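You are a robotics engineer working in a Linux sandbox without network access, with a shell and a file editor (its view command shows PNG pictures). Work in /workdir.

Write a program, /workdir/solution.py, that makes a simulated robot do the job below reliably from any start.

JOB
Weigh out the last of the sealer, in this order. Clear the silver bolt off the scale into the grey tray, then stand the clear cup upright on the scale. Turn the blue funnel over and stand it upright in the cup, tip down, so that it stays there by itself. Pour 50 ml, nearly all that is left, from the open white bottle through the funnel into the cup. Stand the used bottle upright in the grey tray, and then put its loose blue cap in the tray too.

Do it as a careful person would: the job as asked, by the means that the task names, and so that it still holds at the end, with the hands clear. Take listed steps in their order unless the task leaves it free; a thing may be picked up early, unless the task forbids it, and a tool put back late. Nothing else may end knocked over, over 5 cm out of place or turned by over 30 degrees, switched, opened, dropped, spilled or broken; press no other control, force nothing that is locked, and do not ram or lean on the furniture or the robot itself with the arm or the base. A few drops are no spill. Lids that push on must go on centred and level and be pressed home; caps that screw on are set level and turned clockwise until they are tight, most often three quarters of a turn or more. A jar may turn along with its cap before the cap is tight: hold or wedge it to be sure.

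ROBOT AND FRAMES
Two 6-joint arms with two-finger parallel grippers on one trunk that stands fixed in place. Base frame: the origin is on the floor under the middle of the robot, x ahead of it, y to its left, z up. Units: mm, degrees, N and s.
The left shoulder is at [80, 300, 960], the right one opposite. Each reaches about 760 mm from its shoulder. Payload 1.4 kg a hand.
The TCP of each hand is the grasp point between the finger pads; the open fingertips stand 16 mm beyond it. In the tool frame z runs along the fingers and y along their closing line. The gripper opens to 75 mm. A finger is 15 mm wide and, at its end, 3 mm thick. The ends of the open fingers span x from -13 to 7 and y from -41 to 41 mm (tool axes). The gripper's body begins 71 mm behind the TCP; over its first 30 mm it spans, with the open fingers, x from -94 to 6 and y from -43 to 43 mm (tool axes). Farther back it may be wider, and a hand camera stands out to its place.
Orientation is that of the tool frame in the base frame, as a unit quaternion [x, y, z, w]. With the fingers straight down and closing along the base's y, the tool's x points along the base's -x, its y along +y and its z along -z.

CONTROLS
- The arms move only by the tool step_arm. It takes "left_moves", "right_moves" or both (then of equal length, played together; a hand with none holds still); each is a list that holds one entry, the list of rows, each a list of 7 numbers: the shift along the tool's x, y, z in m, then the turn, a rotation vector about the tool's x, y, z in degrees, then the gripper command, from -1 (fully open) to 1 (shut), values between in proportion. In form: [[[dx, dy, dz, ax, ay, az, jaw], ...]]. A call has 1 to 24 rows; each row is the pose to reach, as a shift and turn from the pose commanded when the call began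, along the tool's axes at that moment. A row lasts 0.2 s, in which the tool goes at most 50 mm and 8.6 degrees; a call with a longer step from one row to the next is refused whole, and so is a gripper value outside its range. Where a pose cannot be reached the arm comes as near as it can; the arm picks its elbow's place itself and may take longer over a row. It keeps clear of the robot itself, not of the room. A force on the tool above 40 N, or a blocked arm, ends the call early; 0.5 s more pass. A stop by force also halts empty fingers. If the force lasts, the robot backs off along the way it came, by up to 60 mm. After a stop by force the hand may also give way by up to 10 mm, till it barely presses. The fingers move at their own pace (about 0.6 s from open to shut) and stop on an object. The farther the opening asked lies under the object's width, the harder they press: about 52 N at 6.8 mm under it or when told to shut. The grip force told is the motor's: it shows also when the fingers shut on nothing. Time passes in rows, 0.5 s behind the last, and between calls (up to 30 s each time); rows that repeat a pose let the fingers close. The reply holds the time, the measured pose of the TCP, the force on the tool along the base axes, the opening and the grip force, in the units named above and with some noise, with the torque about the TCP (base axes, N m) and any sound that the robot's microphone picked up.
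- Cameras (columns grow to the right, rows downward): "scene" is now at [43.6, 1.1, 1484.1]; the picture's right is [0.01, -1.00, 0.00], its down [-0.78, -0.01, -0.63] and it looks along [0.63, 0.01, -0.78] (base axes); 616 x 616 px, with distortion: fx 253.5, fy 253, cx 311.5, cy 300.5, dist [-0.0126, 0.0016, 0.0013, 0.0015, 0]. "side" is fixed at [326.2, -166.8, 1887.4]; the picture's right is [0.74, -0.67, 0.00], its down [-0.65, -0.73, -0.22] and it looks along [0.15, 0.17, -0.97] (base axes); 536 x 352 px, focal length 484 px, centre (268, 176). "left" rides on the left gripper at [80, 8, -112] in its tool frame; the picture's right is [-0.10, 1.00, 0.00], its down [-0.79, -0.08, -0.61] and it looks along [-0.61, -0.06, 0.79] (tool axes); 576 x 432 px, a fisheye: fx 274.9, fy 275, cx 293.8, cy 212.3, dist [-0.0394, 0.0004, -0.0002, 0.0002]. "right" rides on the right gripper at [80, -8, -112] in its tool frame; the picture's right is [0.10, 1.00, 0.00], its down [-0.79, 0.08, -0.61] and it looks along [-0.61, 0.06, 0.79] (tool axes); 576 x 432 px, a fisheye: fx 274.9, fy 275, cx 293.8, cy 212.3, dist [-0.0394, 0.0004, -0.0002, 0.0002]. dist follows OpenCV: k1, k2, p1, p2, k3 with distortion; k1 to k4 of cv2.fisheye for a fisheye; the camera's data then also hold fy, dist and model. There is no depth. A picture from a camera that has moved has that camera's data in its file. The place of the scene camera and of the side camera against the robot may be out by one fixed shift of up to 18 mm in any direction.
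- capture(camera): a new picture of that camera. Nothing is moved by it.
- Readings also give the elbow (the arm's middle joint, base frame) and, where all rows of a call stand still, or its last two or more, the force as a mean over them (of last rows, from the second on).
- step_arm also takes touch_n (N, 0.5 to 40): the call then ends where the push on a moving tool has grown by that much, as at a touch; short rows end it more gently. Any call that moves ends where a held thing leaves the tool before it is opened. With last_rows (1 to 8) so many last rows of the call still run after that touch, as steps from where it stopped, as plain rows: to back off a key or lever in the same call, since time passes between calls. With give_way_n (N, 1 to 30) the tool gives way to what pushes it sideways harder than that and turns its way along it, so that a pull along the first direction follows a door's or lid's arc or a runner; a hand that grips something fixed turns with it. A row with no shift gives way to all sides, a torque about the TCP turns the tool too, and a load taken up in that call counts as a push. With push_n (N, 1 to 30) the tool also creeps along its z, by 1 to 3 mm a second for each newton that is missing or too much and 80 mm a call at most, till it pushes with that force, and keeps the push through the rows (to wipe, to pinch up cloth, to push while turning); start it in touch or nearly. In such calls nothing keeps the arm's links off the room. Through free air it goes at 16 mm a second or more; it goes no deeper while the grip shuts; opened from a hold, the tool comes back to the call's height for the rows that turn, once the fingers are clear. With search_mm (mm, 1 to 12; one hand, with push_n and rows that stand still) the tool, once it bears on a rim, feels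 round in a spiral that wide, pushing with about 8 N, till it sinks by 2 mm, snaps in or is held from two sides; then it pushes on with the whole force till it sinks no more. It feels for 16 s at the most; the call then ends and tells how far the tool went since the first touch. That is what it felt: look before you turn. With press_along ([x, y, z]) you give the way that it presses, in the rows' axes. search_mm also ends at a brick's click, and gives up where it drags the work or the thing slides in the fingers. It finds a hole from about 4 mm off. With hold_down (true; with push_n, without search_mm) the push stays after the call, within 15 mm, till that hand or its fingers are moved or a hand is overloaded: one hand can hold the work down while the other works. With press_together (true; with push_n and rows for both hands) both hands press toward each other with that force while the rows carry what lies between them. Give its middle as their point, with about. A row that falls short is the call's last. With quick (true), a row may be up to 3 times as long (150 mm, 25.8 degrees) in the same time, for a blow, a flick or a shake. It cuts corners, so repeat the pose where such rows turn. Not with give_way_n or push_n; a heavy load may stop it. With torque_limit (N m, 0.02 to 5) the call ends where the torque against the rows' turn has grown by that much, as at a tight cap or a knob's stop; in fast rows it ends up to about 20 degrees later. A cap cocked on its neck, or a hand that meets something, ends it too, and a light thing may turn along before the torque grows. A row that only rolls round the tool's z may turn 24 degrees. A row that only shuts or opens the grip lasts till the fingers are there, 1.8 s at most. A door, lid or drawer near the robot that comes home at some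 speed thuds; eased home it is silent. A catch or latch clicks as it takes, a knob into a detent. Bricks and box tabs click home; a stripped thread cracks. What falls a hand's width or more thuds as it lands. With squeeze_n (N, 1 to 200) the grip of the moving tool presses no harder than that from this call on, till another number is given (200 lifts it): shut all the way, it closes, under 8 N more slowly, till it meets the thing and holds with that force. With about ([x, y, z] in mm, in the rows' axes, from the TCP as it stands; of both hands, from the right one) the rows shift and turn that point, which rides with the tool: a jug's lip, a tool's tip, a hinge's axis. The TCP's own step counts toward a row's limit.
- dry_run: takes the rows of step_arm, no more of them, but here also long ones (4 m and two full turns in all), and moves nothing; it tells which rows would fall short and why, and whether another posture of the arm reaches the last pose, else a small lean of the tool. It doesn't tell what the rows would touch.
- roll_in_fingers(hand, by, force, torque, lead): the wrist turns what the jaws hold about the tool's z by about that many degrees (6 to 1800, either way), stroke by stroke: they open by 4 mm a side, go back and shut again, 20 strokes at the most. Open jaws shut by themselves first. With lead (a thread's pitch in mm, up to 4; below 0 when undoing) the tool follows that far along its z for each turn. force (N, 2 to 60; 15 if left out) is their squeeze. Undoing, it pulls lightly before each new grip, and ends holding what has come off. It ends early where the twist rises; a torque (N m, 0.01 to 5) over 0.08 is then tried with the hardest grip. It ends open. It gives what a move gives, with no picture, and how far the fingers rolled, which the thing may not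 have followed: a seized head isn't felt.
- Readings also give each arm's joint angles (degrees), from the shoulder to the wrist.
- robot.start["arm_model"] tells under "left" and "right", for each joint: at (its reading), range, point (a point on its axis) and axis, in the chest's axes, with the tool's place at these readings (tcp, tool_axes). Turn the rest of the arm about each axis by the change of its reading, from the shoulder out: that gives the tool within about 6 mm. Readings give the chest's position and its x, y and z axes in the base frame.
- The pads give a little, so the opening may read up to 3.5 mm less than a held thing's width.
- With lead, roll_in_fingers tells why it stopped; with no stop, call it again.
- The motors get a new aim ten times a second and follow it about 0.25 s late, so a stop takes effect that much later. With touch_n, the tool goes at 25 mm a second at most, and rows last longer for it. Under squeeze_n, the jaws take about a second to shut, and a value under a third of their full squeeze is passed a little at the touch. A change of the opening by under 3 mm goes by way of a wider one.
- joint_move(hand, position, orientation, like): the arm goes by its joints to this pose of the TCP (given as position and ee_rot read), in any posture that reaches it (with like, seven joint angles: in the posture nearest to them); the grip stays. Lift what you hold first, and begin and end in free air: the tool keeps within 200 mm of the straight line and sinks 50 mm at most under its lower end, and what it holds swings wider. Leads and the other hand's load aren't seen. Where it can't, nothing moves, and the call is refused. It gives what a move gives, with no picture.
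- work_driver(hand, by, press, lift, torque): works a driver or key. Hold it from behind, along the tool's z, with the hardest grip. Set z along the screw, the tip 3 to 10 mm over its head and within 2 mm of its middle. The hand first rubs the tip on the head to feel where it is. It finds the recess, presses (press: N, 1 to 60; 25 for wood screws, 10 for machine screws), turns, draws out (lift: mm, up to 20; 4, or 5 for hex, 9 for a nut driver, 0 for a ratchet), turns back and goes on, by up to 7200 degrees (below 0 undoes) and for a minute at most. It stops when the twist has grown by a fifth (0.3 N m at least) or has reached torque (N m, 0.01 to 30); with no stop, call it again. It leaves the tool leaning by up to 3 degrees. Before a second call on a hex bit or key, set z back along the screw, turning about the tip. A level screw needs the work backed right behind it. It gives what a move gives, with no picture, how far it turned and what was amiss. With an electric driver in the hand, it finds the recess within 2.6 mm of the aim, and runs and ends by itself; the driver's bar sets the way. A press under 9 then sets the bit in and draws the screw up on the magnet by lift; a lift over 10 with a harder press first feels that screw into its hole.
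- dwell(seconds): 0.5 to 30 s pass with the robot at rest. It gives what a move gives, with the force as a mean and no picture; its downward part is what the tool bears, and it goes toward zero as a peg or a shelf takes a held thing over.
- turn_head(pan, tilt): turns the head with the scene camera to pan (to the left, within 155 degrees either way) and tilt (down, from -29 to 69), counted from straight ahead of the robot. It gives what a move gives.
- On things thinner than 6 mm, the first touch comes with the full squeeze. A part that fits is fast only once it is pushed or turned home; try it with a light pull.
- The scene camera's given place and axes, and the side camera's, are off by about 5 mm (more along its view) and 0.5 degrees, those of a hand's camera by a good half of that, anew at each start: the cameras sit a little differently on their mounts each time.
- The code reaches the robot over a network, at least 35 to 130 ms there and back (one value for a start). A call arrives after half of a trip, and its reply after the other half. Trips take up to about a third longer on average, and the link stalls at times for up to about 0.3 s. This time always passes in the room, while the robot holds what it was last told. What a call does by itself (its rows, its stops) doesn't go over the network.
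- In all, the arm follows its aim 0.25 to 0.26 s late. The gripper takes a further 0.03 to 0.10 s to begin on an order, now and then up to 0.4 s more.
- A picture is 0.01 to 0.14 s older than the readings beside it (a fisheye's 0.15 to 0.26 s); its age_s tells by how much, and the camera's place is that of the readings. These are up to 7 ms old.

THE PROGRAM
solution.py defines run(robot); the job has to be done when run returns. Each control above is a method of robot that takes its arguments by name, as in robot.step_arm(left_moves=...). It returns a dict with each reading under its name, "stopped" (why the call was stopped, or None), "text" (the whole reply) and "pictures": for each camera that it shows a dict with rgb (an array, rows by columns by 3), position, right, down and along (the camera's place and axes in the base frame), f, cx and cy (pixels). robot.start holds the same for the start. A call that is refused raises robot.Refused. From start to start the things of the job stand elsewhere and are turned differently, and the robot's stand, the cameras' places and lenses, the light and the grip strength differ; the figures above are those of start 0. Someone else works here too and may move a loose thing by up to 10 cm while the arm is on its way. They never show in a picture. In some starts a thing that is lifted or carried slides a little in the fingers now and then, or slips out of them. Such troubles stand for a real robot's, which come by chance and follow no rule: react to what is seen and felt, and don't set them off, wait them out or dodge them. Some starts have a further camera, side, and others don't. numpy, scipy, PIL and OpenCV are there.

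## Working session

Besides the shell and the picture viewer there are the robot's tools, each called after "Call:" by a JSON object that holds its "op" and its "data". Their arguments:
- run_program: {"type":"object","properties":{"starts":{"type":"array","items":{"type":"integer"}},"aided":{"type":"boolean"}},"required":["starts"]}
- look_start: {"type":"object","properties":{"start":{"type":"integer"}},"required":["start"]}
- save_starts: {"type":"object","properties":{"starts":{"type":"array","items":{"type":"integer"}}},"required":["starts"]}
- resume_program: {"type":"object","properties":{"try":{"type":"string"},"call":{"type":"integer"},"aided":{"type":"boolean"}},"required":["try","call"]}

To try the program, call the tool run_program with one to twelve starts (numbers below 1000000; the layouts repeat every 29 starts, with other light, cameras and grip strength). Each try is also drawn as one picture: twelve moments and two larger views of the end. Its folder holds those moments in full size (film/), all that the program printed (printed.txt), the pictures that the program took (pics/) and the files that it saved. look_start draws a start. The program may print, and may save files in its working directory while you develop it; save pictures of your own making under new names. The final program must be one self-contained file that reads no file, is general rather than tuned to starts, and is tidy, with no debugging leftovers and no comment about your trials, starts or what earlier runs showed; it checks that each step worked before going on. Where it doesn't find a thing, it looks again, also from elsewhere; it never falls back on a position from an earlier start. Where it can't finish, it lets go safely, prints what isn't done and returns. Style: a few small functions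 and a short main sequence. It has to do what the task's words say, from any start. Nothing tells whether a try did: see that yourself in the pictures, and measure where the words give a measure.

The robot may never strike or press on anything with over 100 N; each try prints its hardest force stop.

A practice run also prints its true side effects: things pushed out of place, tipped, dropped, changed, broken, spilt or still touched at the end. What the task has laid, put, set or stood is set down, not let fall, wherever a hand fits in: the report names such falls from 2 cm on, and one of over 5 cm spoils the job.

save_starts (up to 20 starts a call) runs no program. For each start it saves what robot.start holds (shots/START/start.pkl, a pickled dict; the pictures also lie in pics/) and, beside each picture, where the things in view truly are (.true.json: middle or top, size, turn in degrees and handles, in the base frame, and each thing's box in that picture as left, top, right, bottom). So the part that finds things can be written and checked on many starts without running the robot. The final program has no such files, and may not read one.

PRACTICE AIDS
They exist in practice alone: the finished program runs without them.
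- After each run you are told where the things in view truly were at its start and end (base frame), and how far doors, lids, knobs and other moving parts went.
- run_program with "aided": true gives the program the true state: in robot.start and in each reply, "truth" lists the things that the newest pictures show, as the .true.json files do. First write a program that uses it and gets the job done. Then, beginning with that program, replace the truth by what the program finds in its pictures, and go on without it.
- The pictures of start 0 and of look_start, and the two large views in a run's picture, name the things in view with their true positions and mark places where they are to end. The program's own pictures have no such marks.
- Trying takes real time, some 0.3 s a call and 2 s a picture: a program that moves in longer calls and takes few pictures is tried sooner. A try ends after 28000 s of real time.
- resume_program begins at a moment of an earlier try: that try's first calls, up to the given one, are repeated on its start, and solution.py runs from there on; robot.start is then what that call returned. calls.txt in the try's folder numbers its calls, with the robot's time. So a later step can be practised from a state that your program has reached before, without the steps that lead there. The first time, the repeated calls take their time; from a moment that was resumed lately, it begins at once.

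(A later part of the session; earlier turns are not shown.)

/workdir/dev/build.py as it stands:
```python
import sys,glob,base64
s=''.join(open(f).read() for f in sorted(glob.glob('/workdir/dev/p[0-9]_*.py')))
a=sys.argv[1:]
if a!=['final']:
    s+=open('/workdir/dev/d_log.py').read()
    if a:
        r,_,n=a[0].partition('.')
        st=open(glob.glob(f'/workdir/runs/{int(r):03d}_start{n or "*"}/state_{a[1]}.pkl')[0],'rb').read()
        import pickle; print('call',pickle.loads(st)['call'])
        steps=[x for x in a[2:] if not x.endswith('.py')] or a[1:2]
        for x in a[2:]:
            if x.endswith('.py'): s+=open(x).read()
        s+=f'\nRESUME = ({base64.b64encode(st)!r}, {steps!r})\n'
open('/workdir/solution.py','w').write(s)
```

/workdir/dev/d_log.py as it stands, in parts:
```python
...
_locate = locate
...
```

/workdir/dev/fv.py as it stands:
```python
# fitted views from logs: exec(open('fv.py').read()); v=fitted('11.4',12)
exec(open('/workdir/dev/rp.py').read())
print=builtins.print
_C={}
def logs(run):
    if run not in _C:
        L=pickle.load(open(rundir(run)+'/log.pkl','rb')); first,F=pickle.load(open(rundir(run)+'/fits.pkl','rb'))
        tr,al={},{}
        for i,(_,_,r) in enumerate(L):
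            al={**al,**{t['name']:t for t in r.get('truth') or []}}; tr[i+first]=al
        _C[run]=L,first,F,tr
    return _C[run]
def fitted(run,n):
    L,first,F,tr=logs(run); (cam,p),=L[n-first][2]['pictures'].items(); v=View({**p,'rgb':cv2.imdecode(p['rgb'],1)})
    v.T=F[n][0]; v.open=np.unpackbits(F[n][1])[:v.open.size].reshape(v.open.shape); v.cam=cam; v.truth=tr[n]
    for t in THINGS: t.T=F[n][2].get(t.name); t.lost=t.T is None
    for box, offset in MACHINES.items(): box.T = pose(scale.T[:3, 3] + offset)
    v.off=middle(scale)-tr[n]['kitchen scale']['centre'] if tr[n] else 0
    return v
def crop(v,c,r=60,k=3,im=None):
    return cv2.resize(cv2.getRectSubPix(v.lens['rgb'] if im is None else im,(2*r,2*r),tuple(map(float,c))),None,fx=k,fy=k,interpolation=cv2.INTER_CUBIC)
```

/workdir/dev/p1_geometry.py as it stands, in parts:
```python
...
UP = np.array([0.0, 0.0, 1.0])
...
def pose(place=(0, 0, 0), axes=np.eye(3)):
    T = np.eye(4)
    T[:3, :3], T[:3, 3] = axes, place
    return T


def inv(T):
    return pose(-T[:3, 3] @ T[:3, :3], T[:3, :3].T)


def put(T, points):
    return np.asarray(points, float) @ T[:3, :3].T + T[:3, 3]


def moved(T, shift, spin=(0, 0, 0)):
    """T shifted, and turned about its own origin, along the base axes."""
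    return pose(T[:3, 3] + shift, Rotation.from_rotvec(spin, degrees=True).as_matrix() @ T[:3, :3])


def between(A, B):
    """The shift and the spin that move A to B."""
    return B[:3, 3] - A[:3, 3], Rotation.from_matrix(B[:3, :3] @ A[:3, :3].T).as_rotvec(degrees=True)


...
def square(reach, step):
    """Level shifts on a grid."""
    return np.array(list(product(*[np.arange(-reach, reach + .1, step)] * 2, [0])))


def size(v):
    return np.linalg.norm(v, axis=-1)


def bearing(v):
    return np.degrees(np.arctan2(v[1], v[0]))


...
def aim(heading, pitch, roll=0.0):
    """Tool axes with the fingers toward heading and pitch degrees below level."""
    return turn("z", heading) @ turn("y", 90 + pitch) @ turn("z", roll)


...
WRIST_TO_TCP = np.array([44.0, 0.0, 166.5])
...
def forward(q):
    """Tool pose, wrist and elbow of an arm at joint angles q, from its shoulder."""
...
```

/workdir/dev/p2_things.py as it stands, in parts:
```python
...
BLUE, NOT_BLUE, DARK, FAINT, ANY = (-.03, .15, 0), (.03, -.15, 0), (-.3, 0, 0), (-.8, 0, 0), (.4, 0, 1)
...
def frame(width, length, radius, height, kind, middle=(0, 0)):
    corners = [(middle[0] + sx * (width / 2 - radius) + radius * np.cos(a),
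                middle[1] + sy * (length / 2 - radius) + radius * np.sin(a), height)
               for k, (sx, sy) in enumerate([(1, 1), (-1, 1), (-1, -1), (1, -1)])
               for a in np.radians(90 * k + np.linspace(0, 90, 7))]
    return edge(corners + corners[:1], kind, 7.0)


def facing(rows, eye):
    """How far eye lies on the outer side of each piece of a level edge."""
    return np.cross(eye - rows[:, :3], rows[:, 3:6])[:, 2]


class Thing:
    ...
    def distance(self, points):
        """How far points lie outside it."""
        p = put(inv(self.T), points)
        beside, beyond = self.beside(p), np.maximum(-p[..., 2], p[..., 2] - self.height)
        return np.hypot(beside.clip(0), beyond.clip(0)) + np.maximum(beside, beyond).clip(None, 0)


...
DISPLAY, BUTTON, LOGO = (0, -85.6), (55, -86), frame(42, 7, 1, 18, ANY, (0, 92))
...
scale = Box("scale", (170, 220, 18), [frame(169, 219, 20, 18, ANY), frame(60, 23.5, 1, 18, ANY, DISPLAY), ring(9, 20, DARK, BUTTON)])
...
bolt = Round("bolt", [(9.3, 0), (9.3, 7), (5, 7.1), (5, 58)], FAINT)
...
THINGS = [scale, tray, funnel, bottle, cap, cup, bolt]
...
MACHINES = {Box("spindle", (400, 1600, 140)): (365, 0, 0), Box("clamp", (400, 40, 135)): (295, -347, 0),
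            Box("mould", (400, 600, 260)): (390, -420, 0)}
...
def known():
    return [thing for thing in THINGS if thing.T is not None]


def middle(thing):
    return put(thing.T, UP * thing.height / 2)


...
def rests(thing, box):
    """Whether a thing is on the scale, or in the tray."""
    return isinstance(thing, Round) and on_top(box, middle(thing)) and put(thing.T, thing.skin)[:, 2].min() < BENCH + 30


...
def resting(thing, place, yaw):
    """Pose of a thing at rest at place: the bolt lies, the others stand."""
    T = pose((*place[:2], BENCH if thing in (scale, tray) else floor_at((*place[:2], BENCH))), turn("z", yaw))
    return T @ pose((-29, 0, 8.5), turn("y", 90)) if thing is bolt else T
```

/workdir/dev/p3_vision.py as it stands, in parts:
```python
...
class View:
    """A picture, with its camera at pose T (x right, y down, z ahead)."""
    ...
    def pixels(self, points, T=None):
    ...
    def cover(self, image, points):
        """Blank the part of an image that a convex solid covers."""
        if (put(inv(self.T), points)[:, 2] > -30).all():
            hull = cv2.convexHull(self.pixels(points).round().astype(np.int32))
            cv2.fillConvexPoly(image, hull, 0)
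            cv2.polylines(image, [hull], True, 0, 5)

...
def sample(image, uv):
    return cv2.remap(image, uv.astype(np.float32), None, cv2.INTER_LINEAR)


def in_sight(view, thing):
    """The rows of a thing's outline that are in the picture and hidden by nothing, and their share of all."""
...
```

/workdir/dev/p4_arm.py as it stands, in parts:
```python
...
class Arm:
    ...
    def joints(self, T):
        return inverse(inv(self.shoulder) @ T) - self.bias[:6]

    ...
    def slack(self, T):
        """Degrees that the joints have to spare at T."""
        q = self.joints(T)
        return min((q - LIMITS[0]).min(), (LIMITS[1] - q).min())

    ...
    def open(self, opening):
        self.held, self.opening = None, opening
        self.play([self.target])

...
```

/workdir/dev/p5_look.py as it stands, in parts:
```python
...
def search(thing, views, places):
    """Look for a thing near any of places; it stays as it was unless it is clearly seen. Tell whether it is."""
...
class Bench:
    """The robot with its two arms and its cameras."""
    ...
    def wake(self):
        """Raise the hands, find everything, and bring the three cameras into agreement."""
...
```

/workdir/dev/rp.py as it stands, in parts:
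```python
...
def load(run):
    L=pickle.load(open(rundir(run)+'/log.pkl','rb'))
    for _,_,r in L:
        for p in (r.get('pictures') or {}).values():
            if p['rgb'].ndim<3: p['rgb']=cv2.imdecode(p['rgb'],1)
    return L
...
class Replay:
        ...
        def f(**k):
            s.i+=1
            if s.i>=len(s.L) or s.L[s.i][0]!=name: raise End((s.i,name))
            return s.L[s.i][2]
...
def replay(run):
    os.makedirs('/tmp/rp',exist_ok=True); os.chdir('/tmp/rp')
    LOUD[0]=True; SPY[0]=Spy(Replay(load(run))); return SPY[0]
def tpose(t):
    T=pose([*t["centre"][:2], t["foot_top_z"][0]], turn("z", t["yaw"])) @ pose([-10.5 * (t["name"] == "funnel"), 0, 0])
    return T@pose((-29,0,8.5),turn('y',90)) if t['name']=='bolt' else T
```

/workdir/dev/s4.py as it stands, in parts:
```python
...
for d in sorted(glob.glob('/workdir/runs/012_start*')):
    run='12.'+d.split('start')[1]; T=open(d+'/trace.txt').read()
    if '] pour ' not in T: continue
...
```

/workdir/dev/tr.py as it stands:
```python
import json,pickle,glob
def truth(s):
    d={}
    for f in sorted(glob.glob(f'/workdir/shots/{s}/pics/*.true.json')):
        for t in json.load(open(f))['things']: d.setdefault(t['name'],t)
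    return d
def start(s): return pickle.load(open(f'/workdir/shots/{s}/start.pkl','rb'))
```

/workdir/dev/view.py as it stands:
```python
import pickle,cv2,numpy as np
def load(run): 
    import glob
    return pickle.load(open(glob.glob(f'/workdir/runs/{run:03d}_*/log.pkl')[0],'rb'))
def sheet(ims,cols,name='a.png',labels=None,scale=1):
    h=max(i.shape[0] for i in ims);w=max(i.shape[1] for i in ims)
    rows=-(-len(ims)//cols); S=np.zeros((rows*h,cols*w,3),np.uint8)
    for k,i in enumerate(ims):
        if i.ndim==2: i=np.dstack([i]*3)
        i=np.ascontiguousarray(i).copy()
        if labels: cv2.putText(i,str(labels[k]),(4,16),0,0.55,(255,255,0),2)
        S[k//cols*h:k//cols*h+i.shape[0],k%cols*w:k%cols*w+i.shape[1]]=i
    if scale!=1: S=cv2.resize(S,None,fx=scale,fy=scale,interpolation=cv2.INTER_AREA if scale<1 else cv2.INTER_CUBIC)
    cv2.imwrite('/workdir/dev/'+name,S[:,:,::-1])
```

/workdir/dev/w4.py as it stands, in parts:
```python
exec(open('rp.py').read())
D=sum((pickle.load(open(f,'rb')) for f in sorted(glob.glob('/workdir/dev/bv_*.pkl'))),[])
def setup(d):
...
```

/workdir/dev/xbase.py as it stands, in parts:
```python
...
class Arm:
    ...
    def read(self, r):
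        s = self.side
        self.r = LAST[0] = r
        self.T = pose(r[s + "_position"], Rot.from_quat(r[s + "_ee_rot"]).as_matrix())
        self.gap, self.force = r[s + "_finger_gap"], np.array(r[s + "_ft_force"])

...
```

```bash
cd /workdir/dev; cat > mkb.py <<'E'
# python3 mkb.py RUN...  adds bolt samples to bs/
exec(open('fv.py').read())
os.makedirs('/workdir/dev/bs',exist_ok=True)
def pack(v): return ({**v.lens,'rgb':cv2.imencode('.png',v.lens['rgb'])[1]},v.T,np.packbits(v.open))
def things(): return {t.name:t.T for t in [*THINGS,*MACHINES]}
if sys.argv[1]=='10':
    D=sum((pickle.load(open(f,'rb')) for f in sorted(glob.glob('/workdir/dev/bv_*.pkl'))),[])
    for r in sorted({d['run'] for d in D}):
        ds=[d for d in D if d['run']==r]; S=[]
        for g in [ds[:3]]+[[d] for d in ds[3:]]:
            d=g[0]; S.append(dict(n='W' if g[1:] else d['n'],views=[({**x['lens'],'rgb':cv2.imencode('.png',x['lens']['rgb'])[1]},x['T'],np.packbits(x['open'])) for x in g],things=d['things'],true=moved(tpose(d['truth']['bolt']),d['off'])))
        pickle.dump(S,open(f'/workdir/dev/bs/{r}.pkl','wb'))
else:
  trace=lambda *a:None
  for d in [d for r in sys.argv[1:] for d in sorted(glob.glob(f'/workdir/runs/{int(r):03d}_start*'))]:
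    run=str(int(d.split('/')[-1][:3]))+'.'+d.split('start')[1]; S=[]; L,first,F,tr=logs(run)
    def fit_bolt(views,places):
        S.append(dict(n='W',views=[pack(v) for v in views],things=things(),true=moved(tpose(tr[8]['bolt']),middle(scale)-tr[8]['kitchen scale']['centre']))); raise End
    for t in THINGS: t.T,t.lost=None,True
    try: Bench(replay(run)).wake()
    except End: pass
    T=open(d+'/trace.txt').read(); m=re.search(r'\[(\d+)\] == stand_cup',T); last=int(m[1]) if m else 80
    for n in sorted(F):
        if n>last: break
        v=fitted(run,n); tt=v.truth['bolt']; P=moved(tpose(tt),v.off); bolt.T=P
        if tt['tilt']>2 or tt['centre'][2]>829 or in_sight(v,bolt)[1]<.7 or size(v.T[:3,3]-P[:3,3])>330: continue
        if any(size(between(v.T,s['views'][0][1])[0])<8 for s in S): continue
        S.append(dict(n=n,views=[pack(v)],things=things(),true=P))
    pickle.dump(S,open(f'/workdir/dev/bs/{run}.pkl','wb')); print(run,len(S)); _C.clear()
E
export OMP_NUM_THREADS=1; python3 mkb.py 10; (python3 mkb.py 11 > o1 2>&1 & python3 mkb.py 12 > o2 2>&1; wait); cat o1 o2 | tr '\n' ' '; du -sh bs; rm boltviews.pkl views6.pkl views7.pkl bv_*.pkl
cat > bb.py <<'E'
# bolt benchmark: python3 bb.py [variant.py] [-v] [filter]
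exec(open('rp.py').read()); print=builtins.print
for a in sys.argv[1:]:
    if a.endswith('.py'): exec(open(a).read())
    elif '=' in a: exec(a)
from multiprocessing import Pool
cv2.setNumThreads(1)
def unpack(s):
    vs=[]
    for lens,T,o in s['views']:
        v=View({**lens,'rgb':cv2.imdecode(lens['rgb'],1)}); v.T=T; v.open=np.unpackbits(o)[:v.open.size].reshape(v.open.shape); vs.append(v)
    for t in [*THINGS,*MACHINES]: t.T=s['things'].get(t.name)
    for box, offset in MACHINES.items(): box.T = pose(scale.T[:3, 3] + offset)
    bolt.T=s['true']; return vs
def one(f):
    out=[]; rng=np.random.default_rng(1)
    for s in pickle.load(open(f,'rb')):
        vs=unpack(s); P=s['true']; e=vs[-1].T[:3,3]-middle(bolt); jit=rng.uniform(-25,25,3)*[1,1,0]
        if s['n']!='W' and (size(e)>330 or e[2]<.45*size(e) or in_sight(vs[0],bolt)[1]<.7): continue
        kind='W' if s['n']=='W' else 'T' if rests(bolt,tray) else 'N' if size(e)<200 else 'M'
        places=put(scale.T,square(40,80)) if kind=='W' else [middle(bolt)+jit] if kind=='T' else middle(bolt)+jit+square(50,100)
        bolt.lost=True; fit=_locate(bolt,vs,places); d=put(inv(P),middle(bolt))-UP*29; a=(bearing(bolt.T[:3,2])-bearing(P[:3,2])+90)%360-90
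        for v in vs: v.cover(v.open,put(P,(bolt.skin-[0,0,29])*[2.4,2.4,1.4]+[4,0,29]))
        false=_locate(bolt,vs,places) if '-t' not in sys.argv else 0
        out.append((kind,f[3:-4]+':'+str(s['n']),fit,d[2],d[1],(a+90)%180-90,abs(a)>90,false))
    return out
if sys.argv[0]=='bb.py':
  t0=time.time()
  with Pool(2) as p: R=sum(p.map(one,sorted(glob.glob('bs/*.pkl')),1),[])
  for k in 'WMNT':
    A=np.array([r[2:] for r in R if r[0]==k],float); q=lambda x,p:' '.join('%.2f'%y if abs(x).max()<1.5 else '%.1f'%y for y in np.percentile(x,p))
    print(k,len(A),'fit',q(A[:,0],[0,5,50]),'| along',q(abs(A[:,1]),[50,90,100]),'| across',q(abs(A[:,2]),[50,90,100]),'| yaw',q(abs(A[:,3]),[50,90,100]),'| flips',int(A[:,4].sum()),'| false',q(A[:,5],[50,95,100]))
  print('; '.join('%s%s %.2f/%.2f(%.0f,%.0f,%.0f)'%(r[0],r[1],r[2],r[7],*r[3:6]) for r in R if abs(r[3])>8 or abs(r[4])>(5 if r[0] in 'MN' else 8) or abs(r[5])>9 or r[2]<r[7]+.1),'%.0fs'%(time.time()-t0))
E
timeout 560 python3 bb.py
```

```text
11.0 5 11.1 5 11.18 9 11.2 11 11.26 11 11.4 9 11.7 8 11.9 19 12.10 13 12.12 5 12.15 6 12.21 9 12.26 5 12.3 5 12.4 1 12.47 8 12.5 5 12.6 5 12.60 15 12.7 14 137M	bs
W 32 fit 0.30 0.31 0.76 | along 2.1 6.0 16.7 | across 1.2 6.4 8.4 | yaw 3.0 9.0 18.0 | flips 9 | false 0.23 0.27 0.34
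M 93 fit 0.34 0.45 0.73 | along 1.1 5.3 32.3 | across 0.8 3.7 24.4 | yaw 2.0 4.8 8.0 | flips 6 | false 0.17 0.25 0.28
N 46 fit 0.25 0.27 0.63 | along 2.6 30.4 60.9 | across 1.6 5.1 6.7 | yaw 3.0 10.0 75.0 | flips 10 | false 0.15 0.27 0.31
T 12 fit 0.37 0.39 0.57 | along 5.1 12.2 30.4 | across 1.8 5.9 6.9 | yaw 2.0 2.9 4.0 | flips 1 | false 0.14 0.17 0.17
W10.33:W 0.33/0.24(-2,-3,3); W10.38:W 0.50/0.21(6,-4,10); M10.39:11 0.37/0.15(-9,-1,6); N10.39:14 0.27/0.13(-44,5,-15); N10.39:27 0.40/0.20(8,1,3); M10.41:17 0.49/0.18(-9,2,5); N10.42:27 0.51/0.14(14,1,2); M10.43:17 0.54/0.15(-8,2,-5); T11.0:39 0.64/0.12(-9,5,-0); N11.18:15 0.46/0.19(-8,1,0); N11.2:15 0.80/0.17(1,6,7); N11.2:19 0.73/0.31(-0,6,10); M11.26:18 0.34/0.15(32,3,1); W11.4:W 0.30/0.27(16,-7,-3); M11.4:18 0.41/0.20(24,0,-3); M11.4:61 0.42/0.15(19,1,-3); N11.7:15 0.45/0.13(22,2,3); N11.7:19 0.43/0.17(32,2,0); W11.9:W 0.46/0.20(6,-7,16); N11.9:86 0.25/0.15(-47,7,-17); N12.10:15 0.46/0.14(19,-4,-9); N12.10:27 0.28/0.22(-61,-4,-75); N12.10:47 0.43/0.15(16,-4,-9); N12.10:53 0.26/0.27(-61,-5,-75); W12.21:W 0.41/0.24(-2,8,-18); M12.21:12 0.48/0.17(-0,6,3); W12.4:W 0.30/0.23(17,-8,-3); N12.47:15 0.28/0.10(29,2,1); T12.6:41 0.52/0.12(-12,-1,1); N12.60:18 0.72/0.19(0,5,10); M12.60:35 0.49/0.19(22,-24,7); N12.7:15 0.42/0.12(17,2,3); N12.7:18 0.44/0.10(21,2,3); T12.7:93 0.40/0.11(30,2,3) 124s
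```

```bash
cd /workdir/dev; cat > bv1.py <<'E'
P=dict(near=230,on=-1,out=6,sunk=12,pen=.3,w=(.12,.12,.08,.08),mn=.1,keep=5,g=3,g0=.6,fill=0,blur=1.3,s1=.7,s2=1.8,thick=4)
def detail(view,k):
    tone = 200 * np.log(view.tones[..., 0] + 60)
    fine = cv2.GaussianBlur(abs(cv2.GaussianBlur(tone, (0, 0), P['s1']) - cv2.GaussianBlur(tone, (0, 0), P['s2'])), (0, 0), P['blur']*k)
    grain = P['g'] * np.percentile(fine[view.open > 0], 35) + P['g0']
    image = ((fine ** 2 - grain ** 2) / (fine ** 2 + grain ** 2) * view.open).astype(np.float32)
    for thing in set(known()) - {bolt}:
        if isinstance(thing, Round):
            solids = [np.vstack([thing.skin] + [rows[:, :3] for rows in thing.marks])]
        else:
            foot, top = (frame(*2 * thing.half, 14, z, ANY) for z in (0, thing.height))
            rows = np.vstack([top, foot[facing(foot, put(inv(thing.T), view.T[:3, 3])) > 0]])
            solids = [[row[:3] - 4 * row[3:6], row[:3] + 4 * row[3:6]] for row in rows]
            solids += [rows[:, :3] for rows in (*scale.marks[1:], LOGO) if thing is scale]
        for solid in solids:
            view.cover(image, put(thing.T, solid))
    return image

def bolt_probes(view, T):
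    ray, axis = view.T[:3, 3] - put(T, UP * 29), T[:3, 2]
    pixel, ray = max(size(ray),P['near']) / view.lens["f"], ray / size(ray)
    broadside, end_on = size(np.cross(ray, axis)), abs(ray @ axis)
    side = np.cross(ray, axis) / broadside
    rim = [(z * axis, way, np.interp((z - 7) * broadside, (4 * end_on, 9 * end_on + 3), (9, 5)))
           for way in (side, -side) for z in np.linspace(3, 56, 9)]
    rim += [(z * axis + w * radius * side, sign * np.cross(side, ray), radius * end_on * np.sqrt(1 - w * w))
            for z, sign, radius in ((57, 1, 4), (0, -1, 8.5)) for w in np.linspace(-.8, .8, 9)]
    return T[:3, 3] + [point + (radius + beyond * pixel) * way + UP * sunk * min(way[2], 0)
                       for beyond, sunk in ((P['on'], 0), (P['out'], P['sunk'])) for point, way, radius in rim]

def fit_bolt(views, places):
    images = [detail(view,max(1,P['near']/size(view.T[:3,3]-[*np.mean(places,0),820]))) for view in views]
    def likeliest(place, yaw, shifts):
        T, fits = resting(bolt, place, yaw), []
        for view, image in zip(views, images):
            on, around = sample(image, view.pixels(bolt_probes(view, T) + shifts[:, None])).reshape(-1, 2, 4, 9).swapaxes(0, 1)
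            contrast = (on - around - P['pen'] * abs(on + around)).mean(2)
            fits.append(contrast @ P['w'] + P['mn'] * contrast[:, :2].min(1))
        middles = put(T, UP * 29) + shifts
        total = np.dot([250 / size(view.T[:3, 3] - T[:3, 3]) for view in views], fits)
        total += 0 if bolt.lost else .08 * np.exp(-(size(middles - middle(bolt)) / 15) ** 2)
        total -= np.any([box.distance(middles) < 25 for box in MACHINES], 0)
        return total.max(), middles[total.argmax()], yaw, np.max(fits, 0)[total.argmax()]
    rough = sorted((likeliest(place, yaw, square(24, 4)) for place in places for yaw in range(0, 360, 15)), key=lambda x: -x[0])
    _, place, yaw, fit = max((likeliest(place, yaw + by, square(5, 1)) for _, place, yaw, _ in rough[:P['keep']]
                              for by in range(-9, 10, 3)), key=lambda x: x[0])
    bolt.T = resting(bolt, place, yaw)
    return fit
E
timeout 560 python3 bb.py bv1.py -t
cat > bd.py <<'E'
exec(open('bb.py').read()); ims=[];lab=[]
for a in sys.argv[1:]:
    if ':' not in a: continue
    r,n=a.split(':'); s=[s for s in pickle.load(open(f'bs/{r}.pkl','rb')) if str(s['n'])==n][0]; vs=unpack(s); T=s['true']; bolt.lost=True
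    _locate(bolt,vs,[middle(bolt)]); 
    for v in vs:
        c=v.pixels(put(T,UP*29)); D=size(v.T[:3,3]-T[:3,3]); r=int(np.clip(13000/D,25,80)); k=125/r
        im=detail(v,max(1,P['near']/D)); im=np.dstack([((im+1)*127).clip(0,255).astype(np.uint8)]*3); B=crop(v,c,r,k,im); A=crop(v,c,r,k)
        for I,Q in ((A,bolt.T),(B,T)):
            pr=bolt_probes(v,Q)
            for j,u in enumerate(v.pixels(pr)): cv2.circle(I,tuple(((u-c+r)*k).astype(int)),1,(255,0,0) if j<len(pr)/2 else (0,200,255),-1)
        ims+=[A,B]; lab+=[a,'']
sheet(ims,6,labels=lab)
E
python3 bd.py bv1.py 12.10:15 12.10:27 12.7:18 11.2:19 12.47:15 11.4:18 11.26:18 10.39:14 12.7:93 12.4:W 12.21:W && echo ok
```

```text
W 32 fit 0.30 0.34 0.76 | along 2.1 5.9 16.7 | across 1.2 3.6 8.4 | yaw 3.0 9.0 18.0 | flips 8 | false 0.00 0.00 0.00
M 93 fit 0.26 0.49 0.74 | along 1.1 4.1 116.9 | across 0.8 3.7 23.2 | yaw 2.0 4.8 68.0 | flips 3 | false 0.00 0.00 0.00
N 46 fit 0.52 0.56 0.76 | along 2.1 4.0 6.6 | across 0.9 5.0 7.1 | yaw 2.0 6.0 10.0 | flips 0 | false 0.00 0.00 0.00
T 12 fit 0.40 0.40 0.57 | along 5.1 9.1 10.7 | across 1.5 5.2 6.9 | yaw 1.5 3.9 11.0 | flips 0 | false 0.00 0.00 0.00
W10.38:W 0.50/0.00(6,-4,10); M10.43:17 0.54/0.00(-8,2,-5); N11.2:15 0.86/0.00(1,6,7); N11.2:19 0.76/0.00(-1,7,10); T11.2:81 0.40/0.00(11,-3,1); W11.9:W 0.46/0.00(6,-7,16); T12.12:36 0.64/0.00(-9,5,-1); W12.21:W 0.41/0.00(-2,8,-18); M12.21:12 0.49/0.00(-0,6,3); W12.4:W 0.30/0.00(17,-8,-3); T12.47:63 0.51/0.00(2,1,-11); T12.6:41 0.54/0.00(-8,-2,-2); N12.60:15 0.78/0.00(1,6,4); N12.60:18 0.72/0.00(-0,6,7); M12.60:35 0.26/0.00(-117,23,-68); N12.60:75 0.80/0.00(1,5,4) 126sTraceback (most recent call last):
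  File "/workdir/dev/bd.py", line 8, in <module>
    im=detail(v,max(1,P['near']/D)); im=np.dstack([((im+1)*127).clip(0,255).astype(np.uint8)]*3); B=crop(v,c,r,k,im); A=crop(v,c,r,k)
                                                                                                    ^^^^
NameError: name 'crop' is not defined
```

```bash
cd /workdir/dev; sed -i "1,2s/exec(open('rp.py').read()); print=builtins.print/exec(open('fv.py').read())/" bb.py; sed -i "s/((P\['on'\], 0),/((P['on'], P['osunk']),/; s/thick=4/osunk=0/" bv1.py; python3 bd.py bv1.py 11.2:15 11.2:19 12.60:15 12.21:12 10.43:17 11.2:81 12.4:W 12.21:W 11.9:W && echo ok;  timeout 280 python3 bb.py bv1.py -t "P.update(osunk=7,sunk=15)";  timeout 250 python3 bb.py bv1.py -t "P.update(osunk=11,sunk=17)"
```

```text
ok
W 32 fit 0.32 0.34 0.76 | along 1.6 4.8 6.8 | across 1.1 2.1 6.9 | yaw 1.5 6.0 15.0 | flips 6 | false 0.00 0.00 0.00
M 93 fit 0.26 0.45 0.69 | along 1.2 3.9 112.4 | across 0.8 3.6 23.3 | yaw 2.0 5.8 83.0 | flips 13 | false 0.00 0.00 0.00
N 46 fit 0.40 0.47 0.70 | along 2.1 4.2 6.8 | across 0.9 3.5 5.8 | yaw 2.0 10.0 22.0 | flips 5 | false 0.00 0.00 0.00
T 12 fit 0.38 0.39 0.54 | along 5.4 8.7 15.5 | across 2.3 5.8 6.5 | yaw 1.5 2.9 13.0 | flips 1 | false 0.00 0.00 0.00
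M10.41:17 0.47/0.00(-11,-0,5); N10.42:14 0.61/0.00(-3,-3,-10); M10.43:17 0.54/0.00(-8,2,-5); N11.1:15 0.40/0.00(-2,1,-18); T11.1:38 0.50/0.00(-6,3,-13); M11.18:43 0.62/0.00(-3,1,-15); N11.2:15 0.65/0.00(-2,2,10); N11.2:19 0.58/0.00(-1,6,13); T11.2:81 0.38/0.00(9,-3,1); M11.26:41 0.42/0.00(-1,-4,-12); M11.26:57 0.64/0.00(8,-0,0); M11.4:42 0.43/0.00(-12,5,3); M11.4:45 0.38/0.00(-6,6,6); N11.9:161 0.44/0.00(-3,-3,22); W12.21:W 0.39/0.00(-1,7,-15); M12.21:12 0.48/0.00(-2,5,6); T12.6:41 0.47/0.00(-15,-1,1); N12.60:15 0.70/0.00(0,5,7); N12.60:18 0.62/0.00(-1,5,10); M12.60:35 0.26/0.00(-112,23,-83); T12.60:141 0.53/0.00(9,1,1) 99s
W 32 fit 0.30 0.33 0.75 | along 2.1 5.3 9.5 | across 1.0 2.3 6.4 | yaw 2.5 6.9 12.0 | flips 7 | false 0.00 0.00 0.00
M 93 fit 0.25 0.40 0.68 | along 1.5 5.1 120.4 | across 0.7 3.7 23.5 | yaw 2.0 6.0 62.0 | flips 19 | false 0.00 0.00 0.00
N 46 fit 0.29 0.44 0.67 | along 2.9 6.4 8.1 | across 0.9 2.7 4.2 | yaw 2.0 6.0 30.0 | flips 4 | false 0.00 0.00 0.00
T 12 fit 0.37 0.38 0.56 | along 6.1 8.5 9.2 | across 2.0 5.1 6.7 | yaw 1.0 4.8 13.0 | flips 1 | false 0.00 0.00 0.00
N10.37:27 0.68/0.00(-8,1,2); M10.41:17 0.39/0.00(-9,1,20); M10.43:17 0.54/0.00(-11,2,-5); M10.45:11 0.39/0.00(-2,-1,19); T11.0:39 0.67/0.00(-8,5,-0); N11.1:15 0.29/0.00(-5,-1,-30); T11.1:38 0.44/0.00(-6,3,-13); M11.18:43 0.53/0.00(-2,-0,-15); N11.2:15 0.62/0.00(-3,4,16); M11.26:57 0.64/0.00(8,-0,0); M11.26:73 0.60/0.00(-8,-0,3); M11.4:42 0.43/0.00(-8,6,3); M11.4:45 0.43/0.00(-7,6,6); T12.10:97 0.56/0.00(9,-7,2); T12.12:36 0.73/0.00(-8,5,-1); W12.21:W 0.30/0.00(-10,6,12); M12.47:32 0.46/0.00(-1,-1,-14); M12.47:35 0.41/0.00(0,-2,-14); T12.6:41 0.44/0.00(-8,-2,1); N12.60:15 0.59/0.00(-3,4,13); M12.60:35 0.25/0.00(-120,24,-62) 107s
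```

View /workdir/dev/a.png

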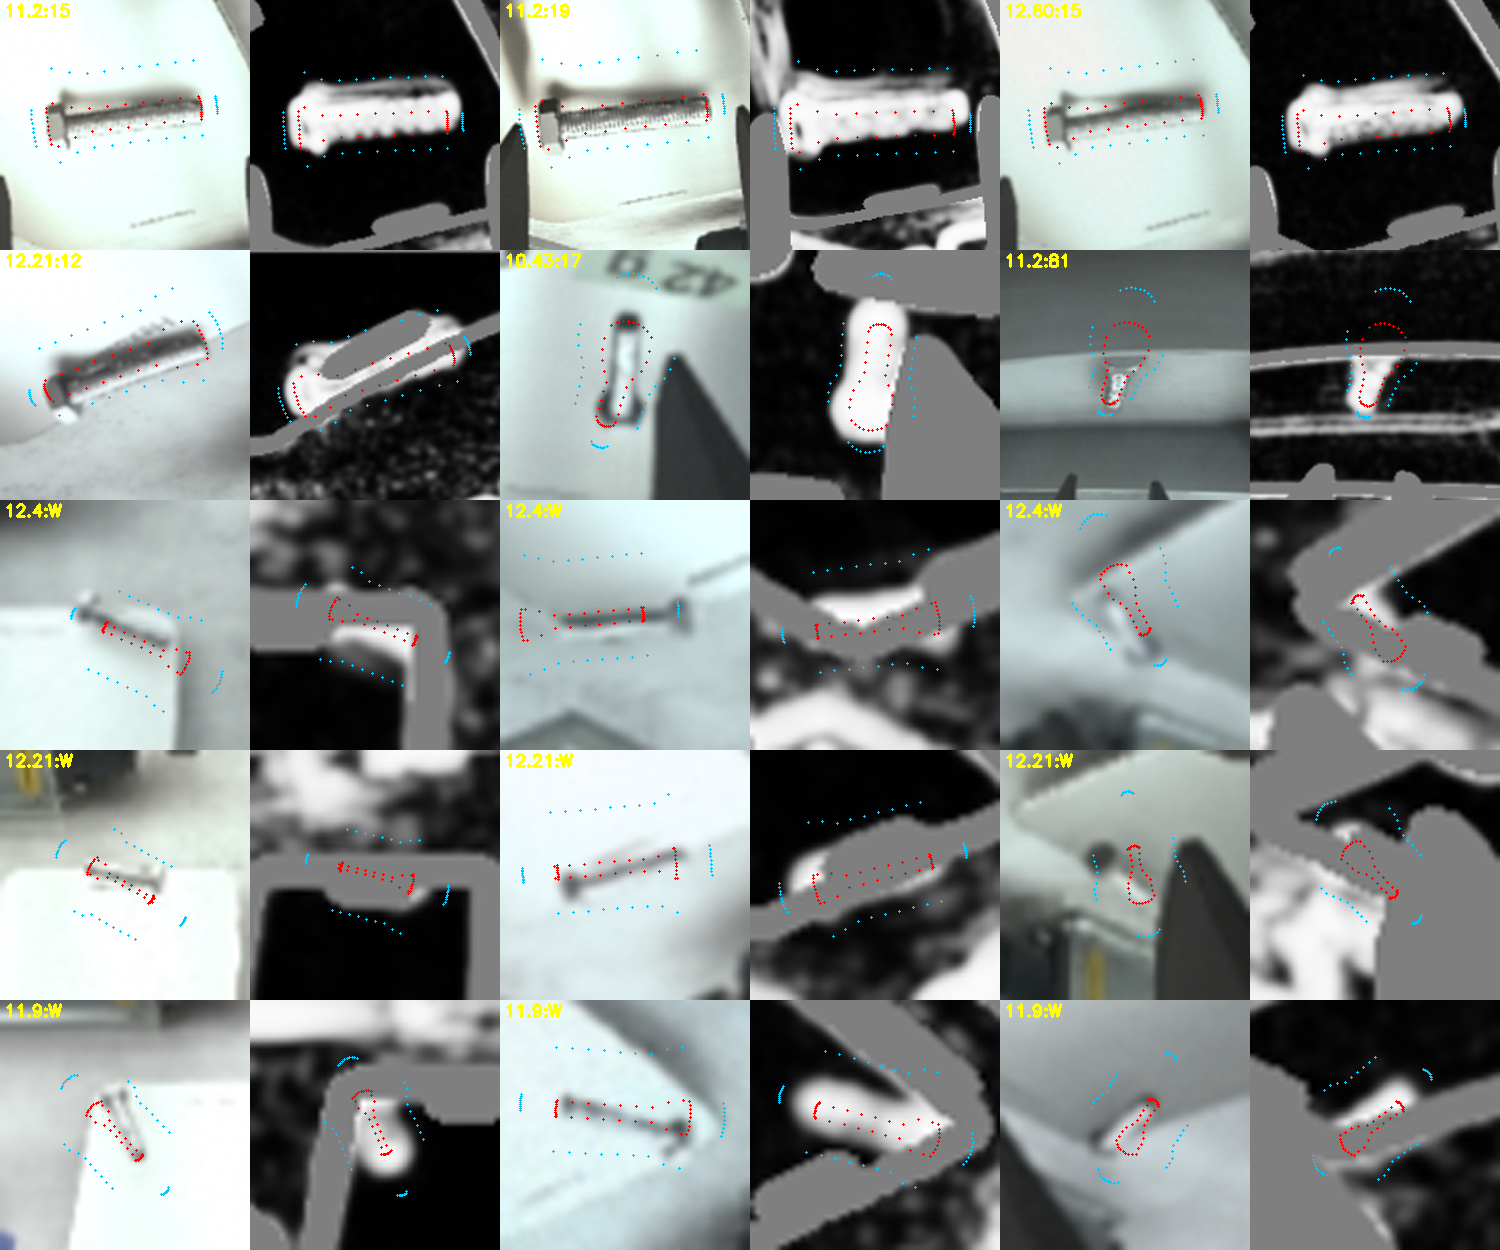

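```bash
cd /workdir/dev; sed -i "s/osunk=0/osunk=0,loc=0,lw=15/; s/ + P\['g0'\]/ + P['g0'] + P['loc']*cv2.dilate(fine,np.ones((int(P['lw']*k),)*2))/" bv1.py; for v in "out=8" "loc=.2" "loc=.3,out=5,sunk=10,g=2.5,g0=.4" "loc=.15,blur=1,sunk=9"; do echo $v; timeout 280 python3 bb.py bv1.py -t "P.update($v)"; done
```

```text
out=8
W 32 fit 0.42 0.46 0.78 | along 2.7 6.8 8.8 | across 1.3 4.1 17.1 | yaw 4.5 9.0 21.0 | flips 10 | false 0.00 0.00 0.00
M 93 fit 0.27 0.53 0.78 | along 1.5 4.2 116.9 | across 1.0 4.3 23.2 | yaw 2.0 4.8 71.0 | flips 6 | false 0.00 0.00 0.00
N 46 fit 0.51 0.56 0.78 | along 2.7 5.3 10.0 | across 1.0 5.7 7.1 | yaw 1.0 4.0 7.0 | flips 0 | false 0.00 0.00 0.00
T 12 fit 0.40 0.41 0.60 | along 4.7 11.1 15.5 | across 2.2 5.5 6.9 | yaw 2.0 3.9 26.0 | flips 1 | false 0.00 0.00 0.00
N10.34:27 0.81/0.00(-2,-5,-1); W10.45:W 0.85/0.00(-9,1,-2); W11.1:W 0.69/0.00(-2,-1,-9); N11.2:15 0.88/0.00(-0,6,4); N11.2:19 0.74/0.00(-3,6,7); M11.2:42 0.86/0.00(-0,6,2); W11.4:W 0.55/0.00(-2,-9,21); M11.4:42 0.46/0.00(-12,3,3); N11.7:19 0.72/0.00(-10,0,0); W12.21:W 0.42/0.00(-9,17,18); M12.21:12 0.55/0.00(1,6,6); M12.21:39 0.82/0.00(-1,5,5); W12.4:W 0.51/0.00(-1,-9,18); T12.47:63 0.51/0.00(-1,5,-26); T12.6:41 0.57/0.00(-15,-1,1); N12.60:15 0.81/0.00(0,7,4); N12.60:18 0.73/0.00(-1,7,4); M12.60:35 0.27/0.00(-117,23,-71); N12.60:72 0.83/0.00(1,6,1); N12.60:75 0.81/0.00(1,5,1); M12.60:107 0.74/0.00(0,5,-1); N12.7:30 0.75/0.00(-9,-0,0); T12.7:93 0.42/0.00(11,1,3) 95s
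loc=.2
W 32 fit 0.31 0.31 0.54 | along 1.5 3.3 4.3 | across 1.6 3.0 11.8 | yaw 2.5 4.9 15.0 | flips 8 | false 0.00 0.00 0.00
M 93 fit 0.22 0.35 0.54 | along 2.1 4.7 120.0 | across 0.9 3.9 24.9 | yaw 2.0 3.8 62.0 | flips 3 | false 0.00 0.00 0.00
N 46 fit 0.28 0.38 0.54 | along 3.3 6.4 8.1 | across 1.0 5.0 7.6 | yaw 1.5 4.0 8.0 | flips 0 | false 0.00 0.00 0.00
T 12 fit 0.28 0.30 0.39 | along 3.6 9.0 12.5 | across 1.8 6.6 8.0 | yaw 1.5 3.0 35.0 | flips 1 | false 0.00 0.00 0.00
M10.41:17 0.41/0.00(-10,2,5); N11.2:19 0.50/0.00(0,8,7); M11.2:42 0.49/0.00(-1,5,2); M11.4:42 0.36/0.00(-8,4,3); T12.12:36 0.49/0.00(-9,5,-1); W12.21:W 0.32/0.00(-3,12,15); M12.21:12 0.40/0.00(-3,4,15); M12.21:39 0.49/0.00(-1,5,5); T12.47:63 0.31/0.00(-3,8,-35); T12.6:41 0.38/0.00(-12,-1,1); N12.60:15 0.44/0.00(-0,6,4); N12.60:18 0.40/0.00(0,5,4); M12.60:35 0.22/0.00(-120,25,-62); N12.60:72 0.49/0.00(-0,5,1); N12.60:75 0.47/0.00(1,5,1); M12.60:107 0.48/0.00(-1,5,2); N12.7:18 0.50/0.00(-8,1,3) 97s
loc=.3,out=5,sunk=10,g=2.5,g0=.4
W 32 fit 0.28 0.29 0.49 | along 1.4 3.9 39.7 | across 1.3 4.5 14.6 | yaw 2.5 9.7 51.0 | flips 8 | false 0.00 0.00 0.00
M 93 fit 0.21 0.27 0.47 | along 2.1 4.7 97.1 | across 0.9 3.7 39.3 | yaw 1.0 4.0 29.0 | flips 5 | false 0.00 0.00 0.00
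N 46 fit 0.17 0.28 0.44 | along 3.0 6.9 27.0 | across 1.0 5.2 8.4 | yaw 2.0 5.5 22.0 | flips 2 | false 0.00 0.00 0.00
T 12 fit 0.24 0.24 0.33 | along 4.0 12.1 16.9 | across 1.9 6.6 8.2 | yaw 1.5 3.9 38.0 | flips 2 | false 0.00 0.00 0.00
W10.33:W 0.30/0.00(-40,-15,51); M10.33:11 0.46/0.00(-26,8,0); N10.34:27 0.29/0.00(-1,-8,-1); W10.38:W 0.33/0.00(1,-5,10); N10.41:14 0.27/0.00(27,4,8); N10.41:27 0.40/0.00(15,2,2); N11.2:19 0.40/0.00(1,7,7); W11.4:W 0.28/0.00(-12,-4,21); M11.4:42 0.30/0.00(-8,4,3); T12.12:36 0.39/0.00(-9,5,-1); W12.21:W 0.30/0.00(-11,-1,42); M12.21:12 0.33/0.00(-3,3,15); M12.21:15 0.26/0.00(-2,2,21); M12.21:39 0.37/0.00(-1,5,5); T12.26:35 0.24/0.00(-17,3,4); N12.47:15 0.17/0.00(-2,-6,22); T12.47:63 0.24/0.00(-4,8,-38); T12.6:41 0.34/0.00(-12,-1,1); N12.60:15 0.33/0.00(0,5,4); N12.60:18 0.32/0.00(0,5,4); M12.60:35 0.21/0.00(-97,39,-29); N12.60:75 0.36/0.00(1,5,4); M12.60:107 0.39/0.00(-1,5,2) 93s
loc=.15,blur=1,sunk=9
W 32 fit 0.30 0.32 0.59 | along 1.6 3.7 4.5 | across 1.5 3.0 11.8 | yaw 2.5 5.9 15.0 | flips 7 | false 0.00 0.00 0.00
M 93 fit 0.23 0.37 0.58 | along 1.9 5.5 112.0 | across 0.8 4.1 24.6 | yaw 2.0 4.0 86.0 | flips 5 | false 0.00 0.00 0.00
N 46 fit 0.33 0.43 0.59 | along 2.9 6.4 8.1 | across 1.0 5.0 6.2 | yaw 2.0 4.0 8.0 | flips 0 | false 0.00 0.00 0.00
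T 12 fit 0.33 0.35 0.45 | along 3.6 8.1 12.5 | across 1.4 5.1 6.8 | yaw 1.0 2.0 3.0 | flips 0 | false 0.00 0.00 0.00
M10.33:11 0.57/0.00(-27,8,0); M10.41:17 0.45/0.00(-9,2,5); N11.2:19 0.56/0.00(-0,6,7); M11.2:42 0.55/0.00(-1,5,2); M11.4:42 0.36/0.00(-10,4,3); T12.12:36 0.53/0.00(-8,5,-1); W12.21:W 0.32/0.00(-3,12,15); M12.21:12 0.42/0.00(-3,4,12); M12.21:15 0.33/0.00(-1,4,15); M12.21:39 0.55/0.00(-1,5,5); T12.6:41 0.42/0.00(-12,-1,1); N12.60:15 0.50/0.00(-0,6,4); N12.60:18 0.47/0.00(0,5,4); M12.60:35 0.23/0.00(-112,25,-86); N12.60:72 0.54/0.00(1,6,-2); N12.60:75 0.53/0.00(1,5,1); M12.60:107 0.53/0.00(-1,5,2); N12.7:18 0.57/0.00(-8,1,3) 113s
```

```bash
cd /workdir/dev; cat > x_body.py <<'E'

def probe_body(bench):
    rng = np.random.default_rng(0); out = []
    for k in range(260):
        arm = bench.arms[k % 4 > 0]; s = np.sign(arm.base[1])
        while True:
            T = pose((rng.uniform(230, 430), s * rng.uniform(-60, 330), rng.uniform(820, 1050)), aim(rng.uniform(-90, 90), rng.uniform(5, 60), rng.uniform(-30, 30)))
            if arm.slack(T) > 1 and put(arm.shoulder, forward(arm.joints(T))[1])[0] < 170: break
        qs = np.linspace(arm.joints(arm.target), arm.joints(T), 31)[7:]
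        steps = [between(np.eye(4), inv(arm.told) @ pose(arm.base) @ forward(q)[0]) for q in qs]
        try: r = bench.robot.dry_run(**{arm.side + "_moves": [[np.r_[a / 1000, b, -1].tolist() for a, b in steps]]})
        except bench.robot.Refused as e: continue
        out.append((arm.side, arm.base, qs, r["text"]))
    pickle.dump(out, open("body.pkl", "wb"))
    builtins.print(out[0][3][:600])
E
python3 build.py 12.3 clear_bolt probe_body x_body.py
```

```text
call 9
```

Call:
{"op": "resume_program", "data": {"try": "012_start3", "call": 9, "aided": true}}

```text
start 3: the program ran to its end; ended at 38 s after 260 calls; force stops 0; side effects: none; picture: runs/013_start3/film.png
truly, at the start (base frame, mm): bolt middle [544.0, -66.0, 827.0], turned -9.0 degrees; scrap tray middle [562.0, -365.0, 822.0], turned 72.0 degrees; mixing cup middle [360.0, 130.0, 835.0], turned -90.0 degrees; kitchen scale pan top [538.0, 0.0, 818.0], turned -90.0 degrees; funnel middle [500.0, 190.0, 862.0], turned -90.0 degrees; laminate sealer bottle middle [309.0, -224.0, 884.0], turned -108.0 degrees; lid middle [360.0, -80.0, 808.0], turned -90.0 degrees; thick router burr middle [600.0, 415.0, 833.0], turned -90.0 degrees; burr stand middle [600.0, 430.0, 815.0], turned -90.0 degrees; slim router burr middle [600.0, 445.0, 833.0], turned -90.0 degrees; kitchen scale tare button middle [434.0, -55.0, 819.0], slid to -0.0 (shut 0.0, open 2.0); medium router burr middle [600.0, 475.0, 833.0], turned -90.0 degrees; toggle clamp lever middle [679.0, -347.0, 917.0], turned to -0.0 degrees (shut 0.0, open 62.0); kitchen scale middle [520.0, 0.0, 809.0], turned -90.0 degrees; spindle tool middle [740.0, 91.0, 867.0], turned 0.0 degrees; black router burr middle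 [740.0, -69.0, 850.0], turned 0.0 degrees
truly, at the end (base frame, mm): bolt middle [544.0, -66.0, 827.0], turned -9.0 degrees; scrap tray middle [562.0, -365.0, 822.0], turned 72.0 degrees; mixing cup middle [360.0, 130.0, 835.0], turned -90.0 degrees; kitchen scale pan top [538.0, 0.0, 818.0], turned -90.0 degrees; funnel middle [500.0, 190.0, 862.0], turned -90.0 degrees; laminate sealer bottle middle [309.0, -224.0, 884.0], turned -108.0 degrees; lid middle [360.0, -80.0, 808.0], turned -90.0 degrees; thick router burr middle [600.0, 415.0, 833.0], turned -90.0 degrees; toggle clamp lever middle [679.0, -347.0, 917.0], turned to -0.0 degrees (shut 0.0, open 62.0); burr stand middle [600.0, 430.0, 815.0], turned -90.0 degrees; medium router burr middle [600.0, 475.0, 833.0], turned -90.0 degrees; kitchen scale tare button middle [434.0, -55.0, 819.0], slid to -0.0 (shut 0.0, open 2.0)
truly, parts that move: kitchen scale tare button slides from 0 (shut) to 2 (open) mm: -0 at the start, -0 to -0 on the way, -0 at the end; toggle clamp lever turns from 0 (shut) to 62 (open) degrees: -0 at the start, -0 to -0 on the way, -0 at the end; toggle clamp arm turns from -1 (shut) to 100 (open) degrees: 0 at the start, 0 to 0 on the way, 0 at the end
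every row is in reach
[269] end cpu 2
```

```bash
cd /workdir/dev; cat > y1.py <<'E'
exec(open('fv.py').read())
np.set_printoptions(precision=0)
O=pickle.load(open('../runs/013_start3/body.pkl','rb'))
import collections
print(collections.Counter(tuple(sorted(set(re.findall(r'row \d+: ([a-zA-Z\' ]+)',t)))) for *_,t in O))
print([t for *_,t in O if 'body' in t][0][:700])
good,bad=[],[]
for side,base,qs,t in O:
    m=re.search(r'rows? (\d+)',t); n=int(m[1])-1 if m else 24
    f=lambda q:(np.vstack([forward(q)[2],forward(q)[1],put(forward(q)[0],-WRIST_TO_TCP),put(forward(q)[0],(85,0,-120))])+base)*[1,np.sign(base[1]),1]
    good+=[f(q) for q in qs[:n]]
    if m: bad.append((f(qs[n]),qs[n],side,'body' in t))
for p,q,s,b in sorted(bad,key=lambda x:x[0][1,0])[::2]: print(s[0],b,q,*p)
G=np.array(good)
for x in range(-40,180,20):
    k=(G[:,1,0]>=x)&(G[:,1,0]<x+20); print(x,G[k,1][np.argsort(G[k,1,1])[:3]].round().astype(int).tolist())
pickle.dump((good,bad),open('/tmp/gb.pkl','wb'))
E
python3 y1.py | cut -c1-700 | head -70
```

```text
Counter({(): 218, ("the arm would meet the robot's body",): 42})
right hand would fall short: row 24 (row 24: the arm would meet the robot's body; short by 13.0 mm and 1.0 degrees; no clear posture reaches the last pose from here; it does with the tool turned by [-10.0, -1.0, -11.0] degrees about the base axes)
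r True [ 21. -70. 156.  23.  -6.   7.] [-153.  383. 1049.] [  71.  296. 1126.] [ 136.  270. 1102.] [129. 252. 966.]
l True [-76.  -6. 148.   3. -62. -57.] [  58.  309. 1222.] [ 105.  114. 1069.] [ 115.   73. 1008.] [109.  61. 872.]
r True [ 74. -10. 152.  -1.  66.  39.] [  52.  327. 1220.] [ 107.  136. 1064.] [ 120.   92. 1006.] [124. 114. 871.]
l True [-66.  19. 165. -54. -74. -61.] [ 102.  205. 1210.] [120. 163. 962.] [143. 110. 915.] [177.  66. 790.]
l True [-67.  -6. 155. -21. -56. -54.] [  57.  308. 1222.] [ 127.  143. 1045.] [ 150.   88. 1000.] [149.  41. 872.]
r True [ 52.  -7. 168. -35.  54.  42.] [  52.  310. 1222.] [ 136.  203. 1010.] [173. 156. 966.] [177. 132. 831.]
l True [-65.   1. 152. -27. -53. -56.] [  70.  279. 1224.] [ 141.  130. 1034.] [166.  75. 991.] [164.  19. 865.]
r True [ 66.  -1. 147.  -5.  42.  36.] [  66.  287. 1224.] [ 142.  117. 1054.] [161.  75. 996.] [127.  91. 864.]
r True [ 63.   3. 152. -23.  43.   2.] [  75.  271. 1224.] [ 148.  130. 1028.] [173.  81. 978.] [171. 146. 857.]
l True [  4. -44. 150.  30.  10.  -1.] [-102.  289. 1151.] [ 150.  306. 1141.] [ 201.  310. 1087.] [140. 295. 965.]
r True [ 10. -27. 170. -11. -37.   2.] [ -38.  317. 1196.] [ 155.  283. 1036.] [209. 274. 986.] [144. 253. 868.]
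l True [-54.  -8. 155. -14. -46. -51.] [  50.  314. 1221.] [ 157.  165. 1048.] [188. 121. 998.] [170.  82. 867.]
r True [ 64.  14. 144. -37.  37.  39.] [  97.  223. 1216.] [ 161.   90. 1012.] [189.  33. 974.] [166.  -4. 844.]
r True [ 56.  -9. 148.  43.  59. 105.] [  48.  318. 1221.] [ 163.  148. 1074.] [ 162.  151. 1000.] [158. 114. 868.]
r True [ 58.   1. 149. -12.  20.   6.] [  74.  278. 1224.] [ 168.  130. 1043.] [194.  89. 987.] [162. 143. 866.]
r True [ 60.   2. 141.  30.  55.  81.] [  74.  276. 1224.] [ 171.  105. 1066.] [176.  97. 992.] [144.  82. 860.]
l True [-45. -11. 154.  12. -45. -61.] [  39.  322. 1219.] [ 177.  183. 1060.] [199. 160. 993.] [160. 132. 865.]
r True [ 56.   4. 143.  17.  48.  35.] [  83.  267. 1223.] [ 185.  117. 1048.] [196. 100. 977.] [140. 156. 865.]
r True [ 62.  13. 131.  50.  68.  78.] [  97.  230. 1217.] [ 186.   59. 1055.] [178.  74. 983.] [147. 123. 858.]
r True [ 49.  -1. 146.  36.  57.  71.] [  70.  288. 1224.] [ 193.  145. 1057.] [191. 146. 983.] [141. 162. 856.]
l True [-71.  51.  77.  81. -73. -87.] [ 134.   87. 1126.] [ 208. -130. 1021.] [197. -96. 956.] [180. -25. 840.]
-40 []
-20 []
0 []
20 []
40 []
60 [[78, 294, 1148], [74, 295, 1137], [75, 302, 1073]]
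80 [[95, 71, 1140], [98, 157, 1065], [99, 162, 1085]]
100 [[109, 34, 1070], [107, 71, 1146], [118, 106, 1153]]
120 [[134, -54, 1139], [128, -14, 1231], [132, -7, 1039]]
140 [[154, -106, 1127], [143, -63, 1081], [152, -46, 1146]]
160 [[174, -96, 1135], [162, -57, 1090], [180, -49, 1099]]
```

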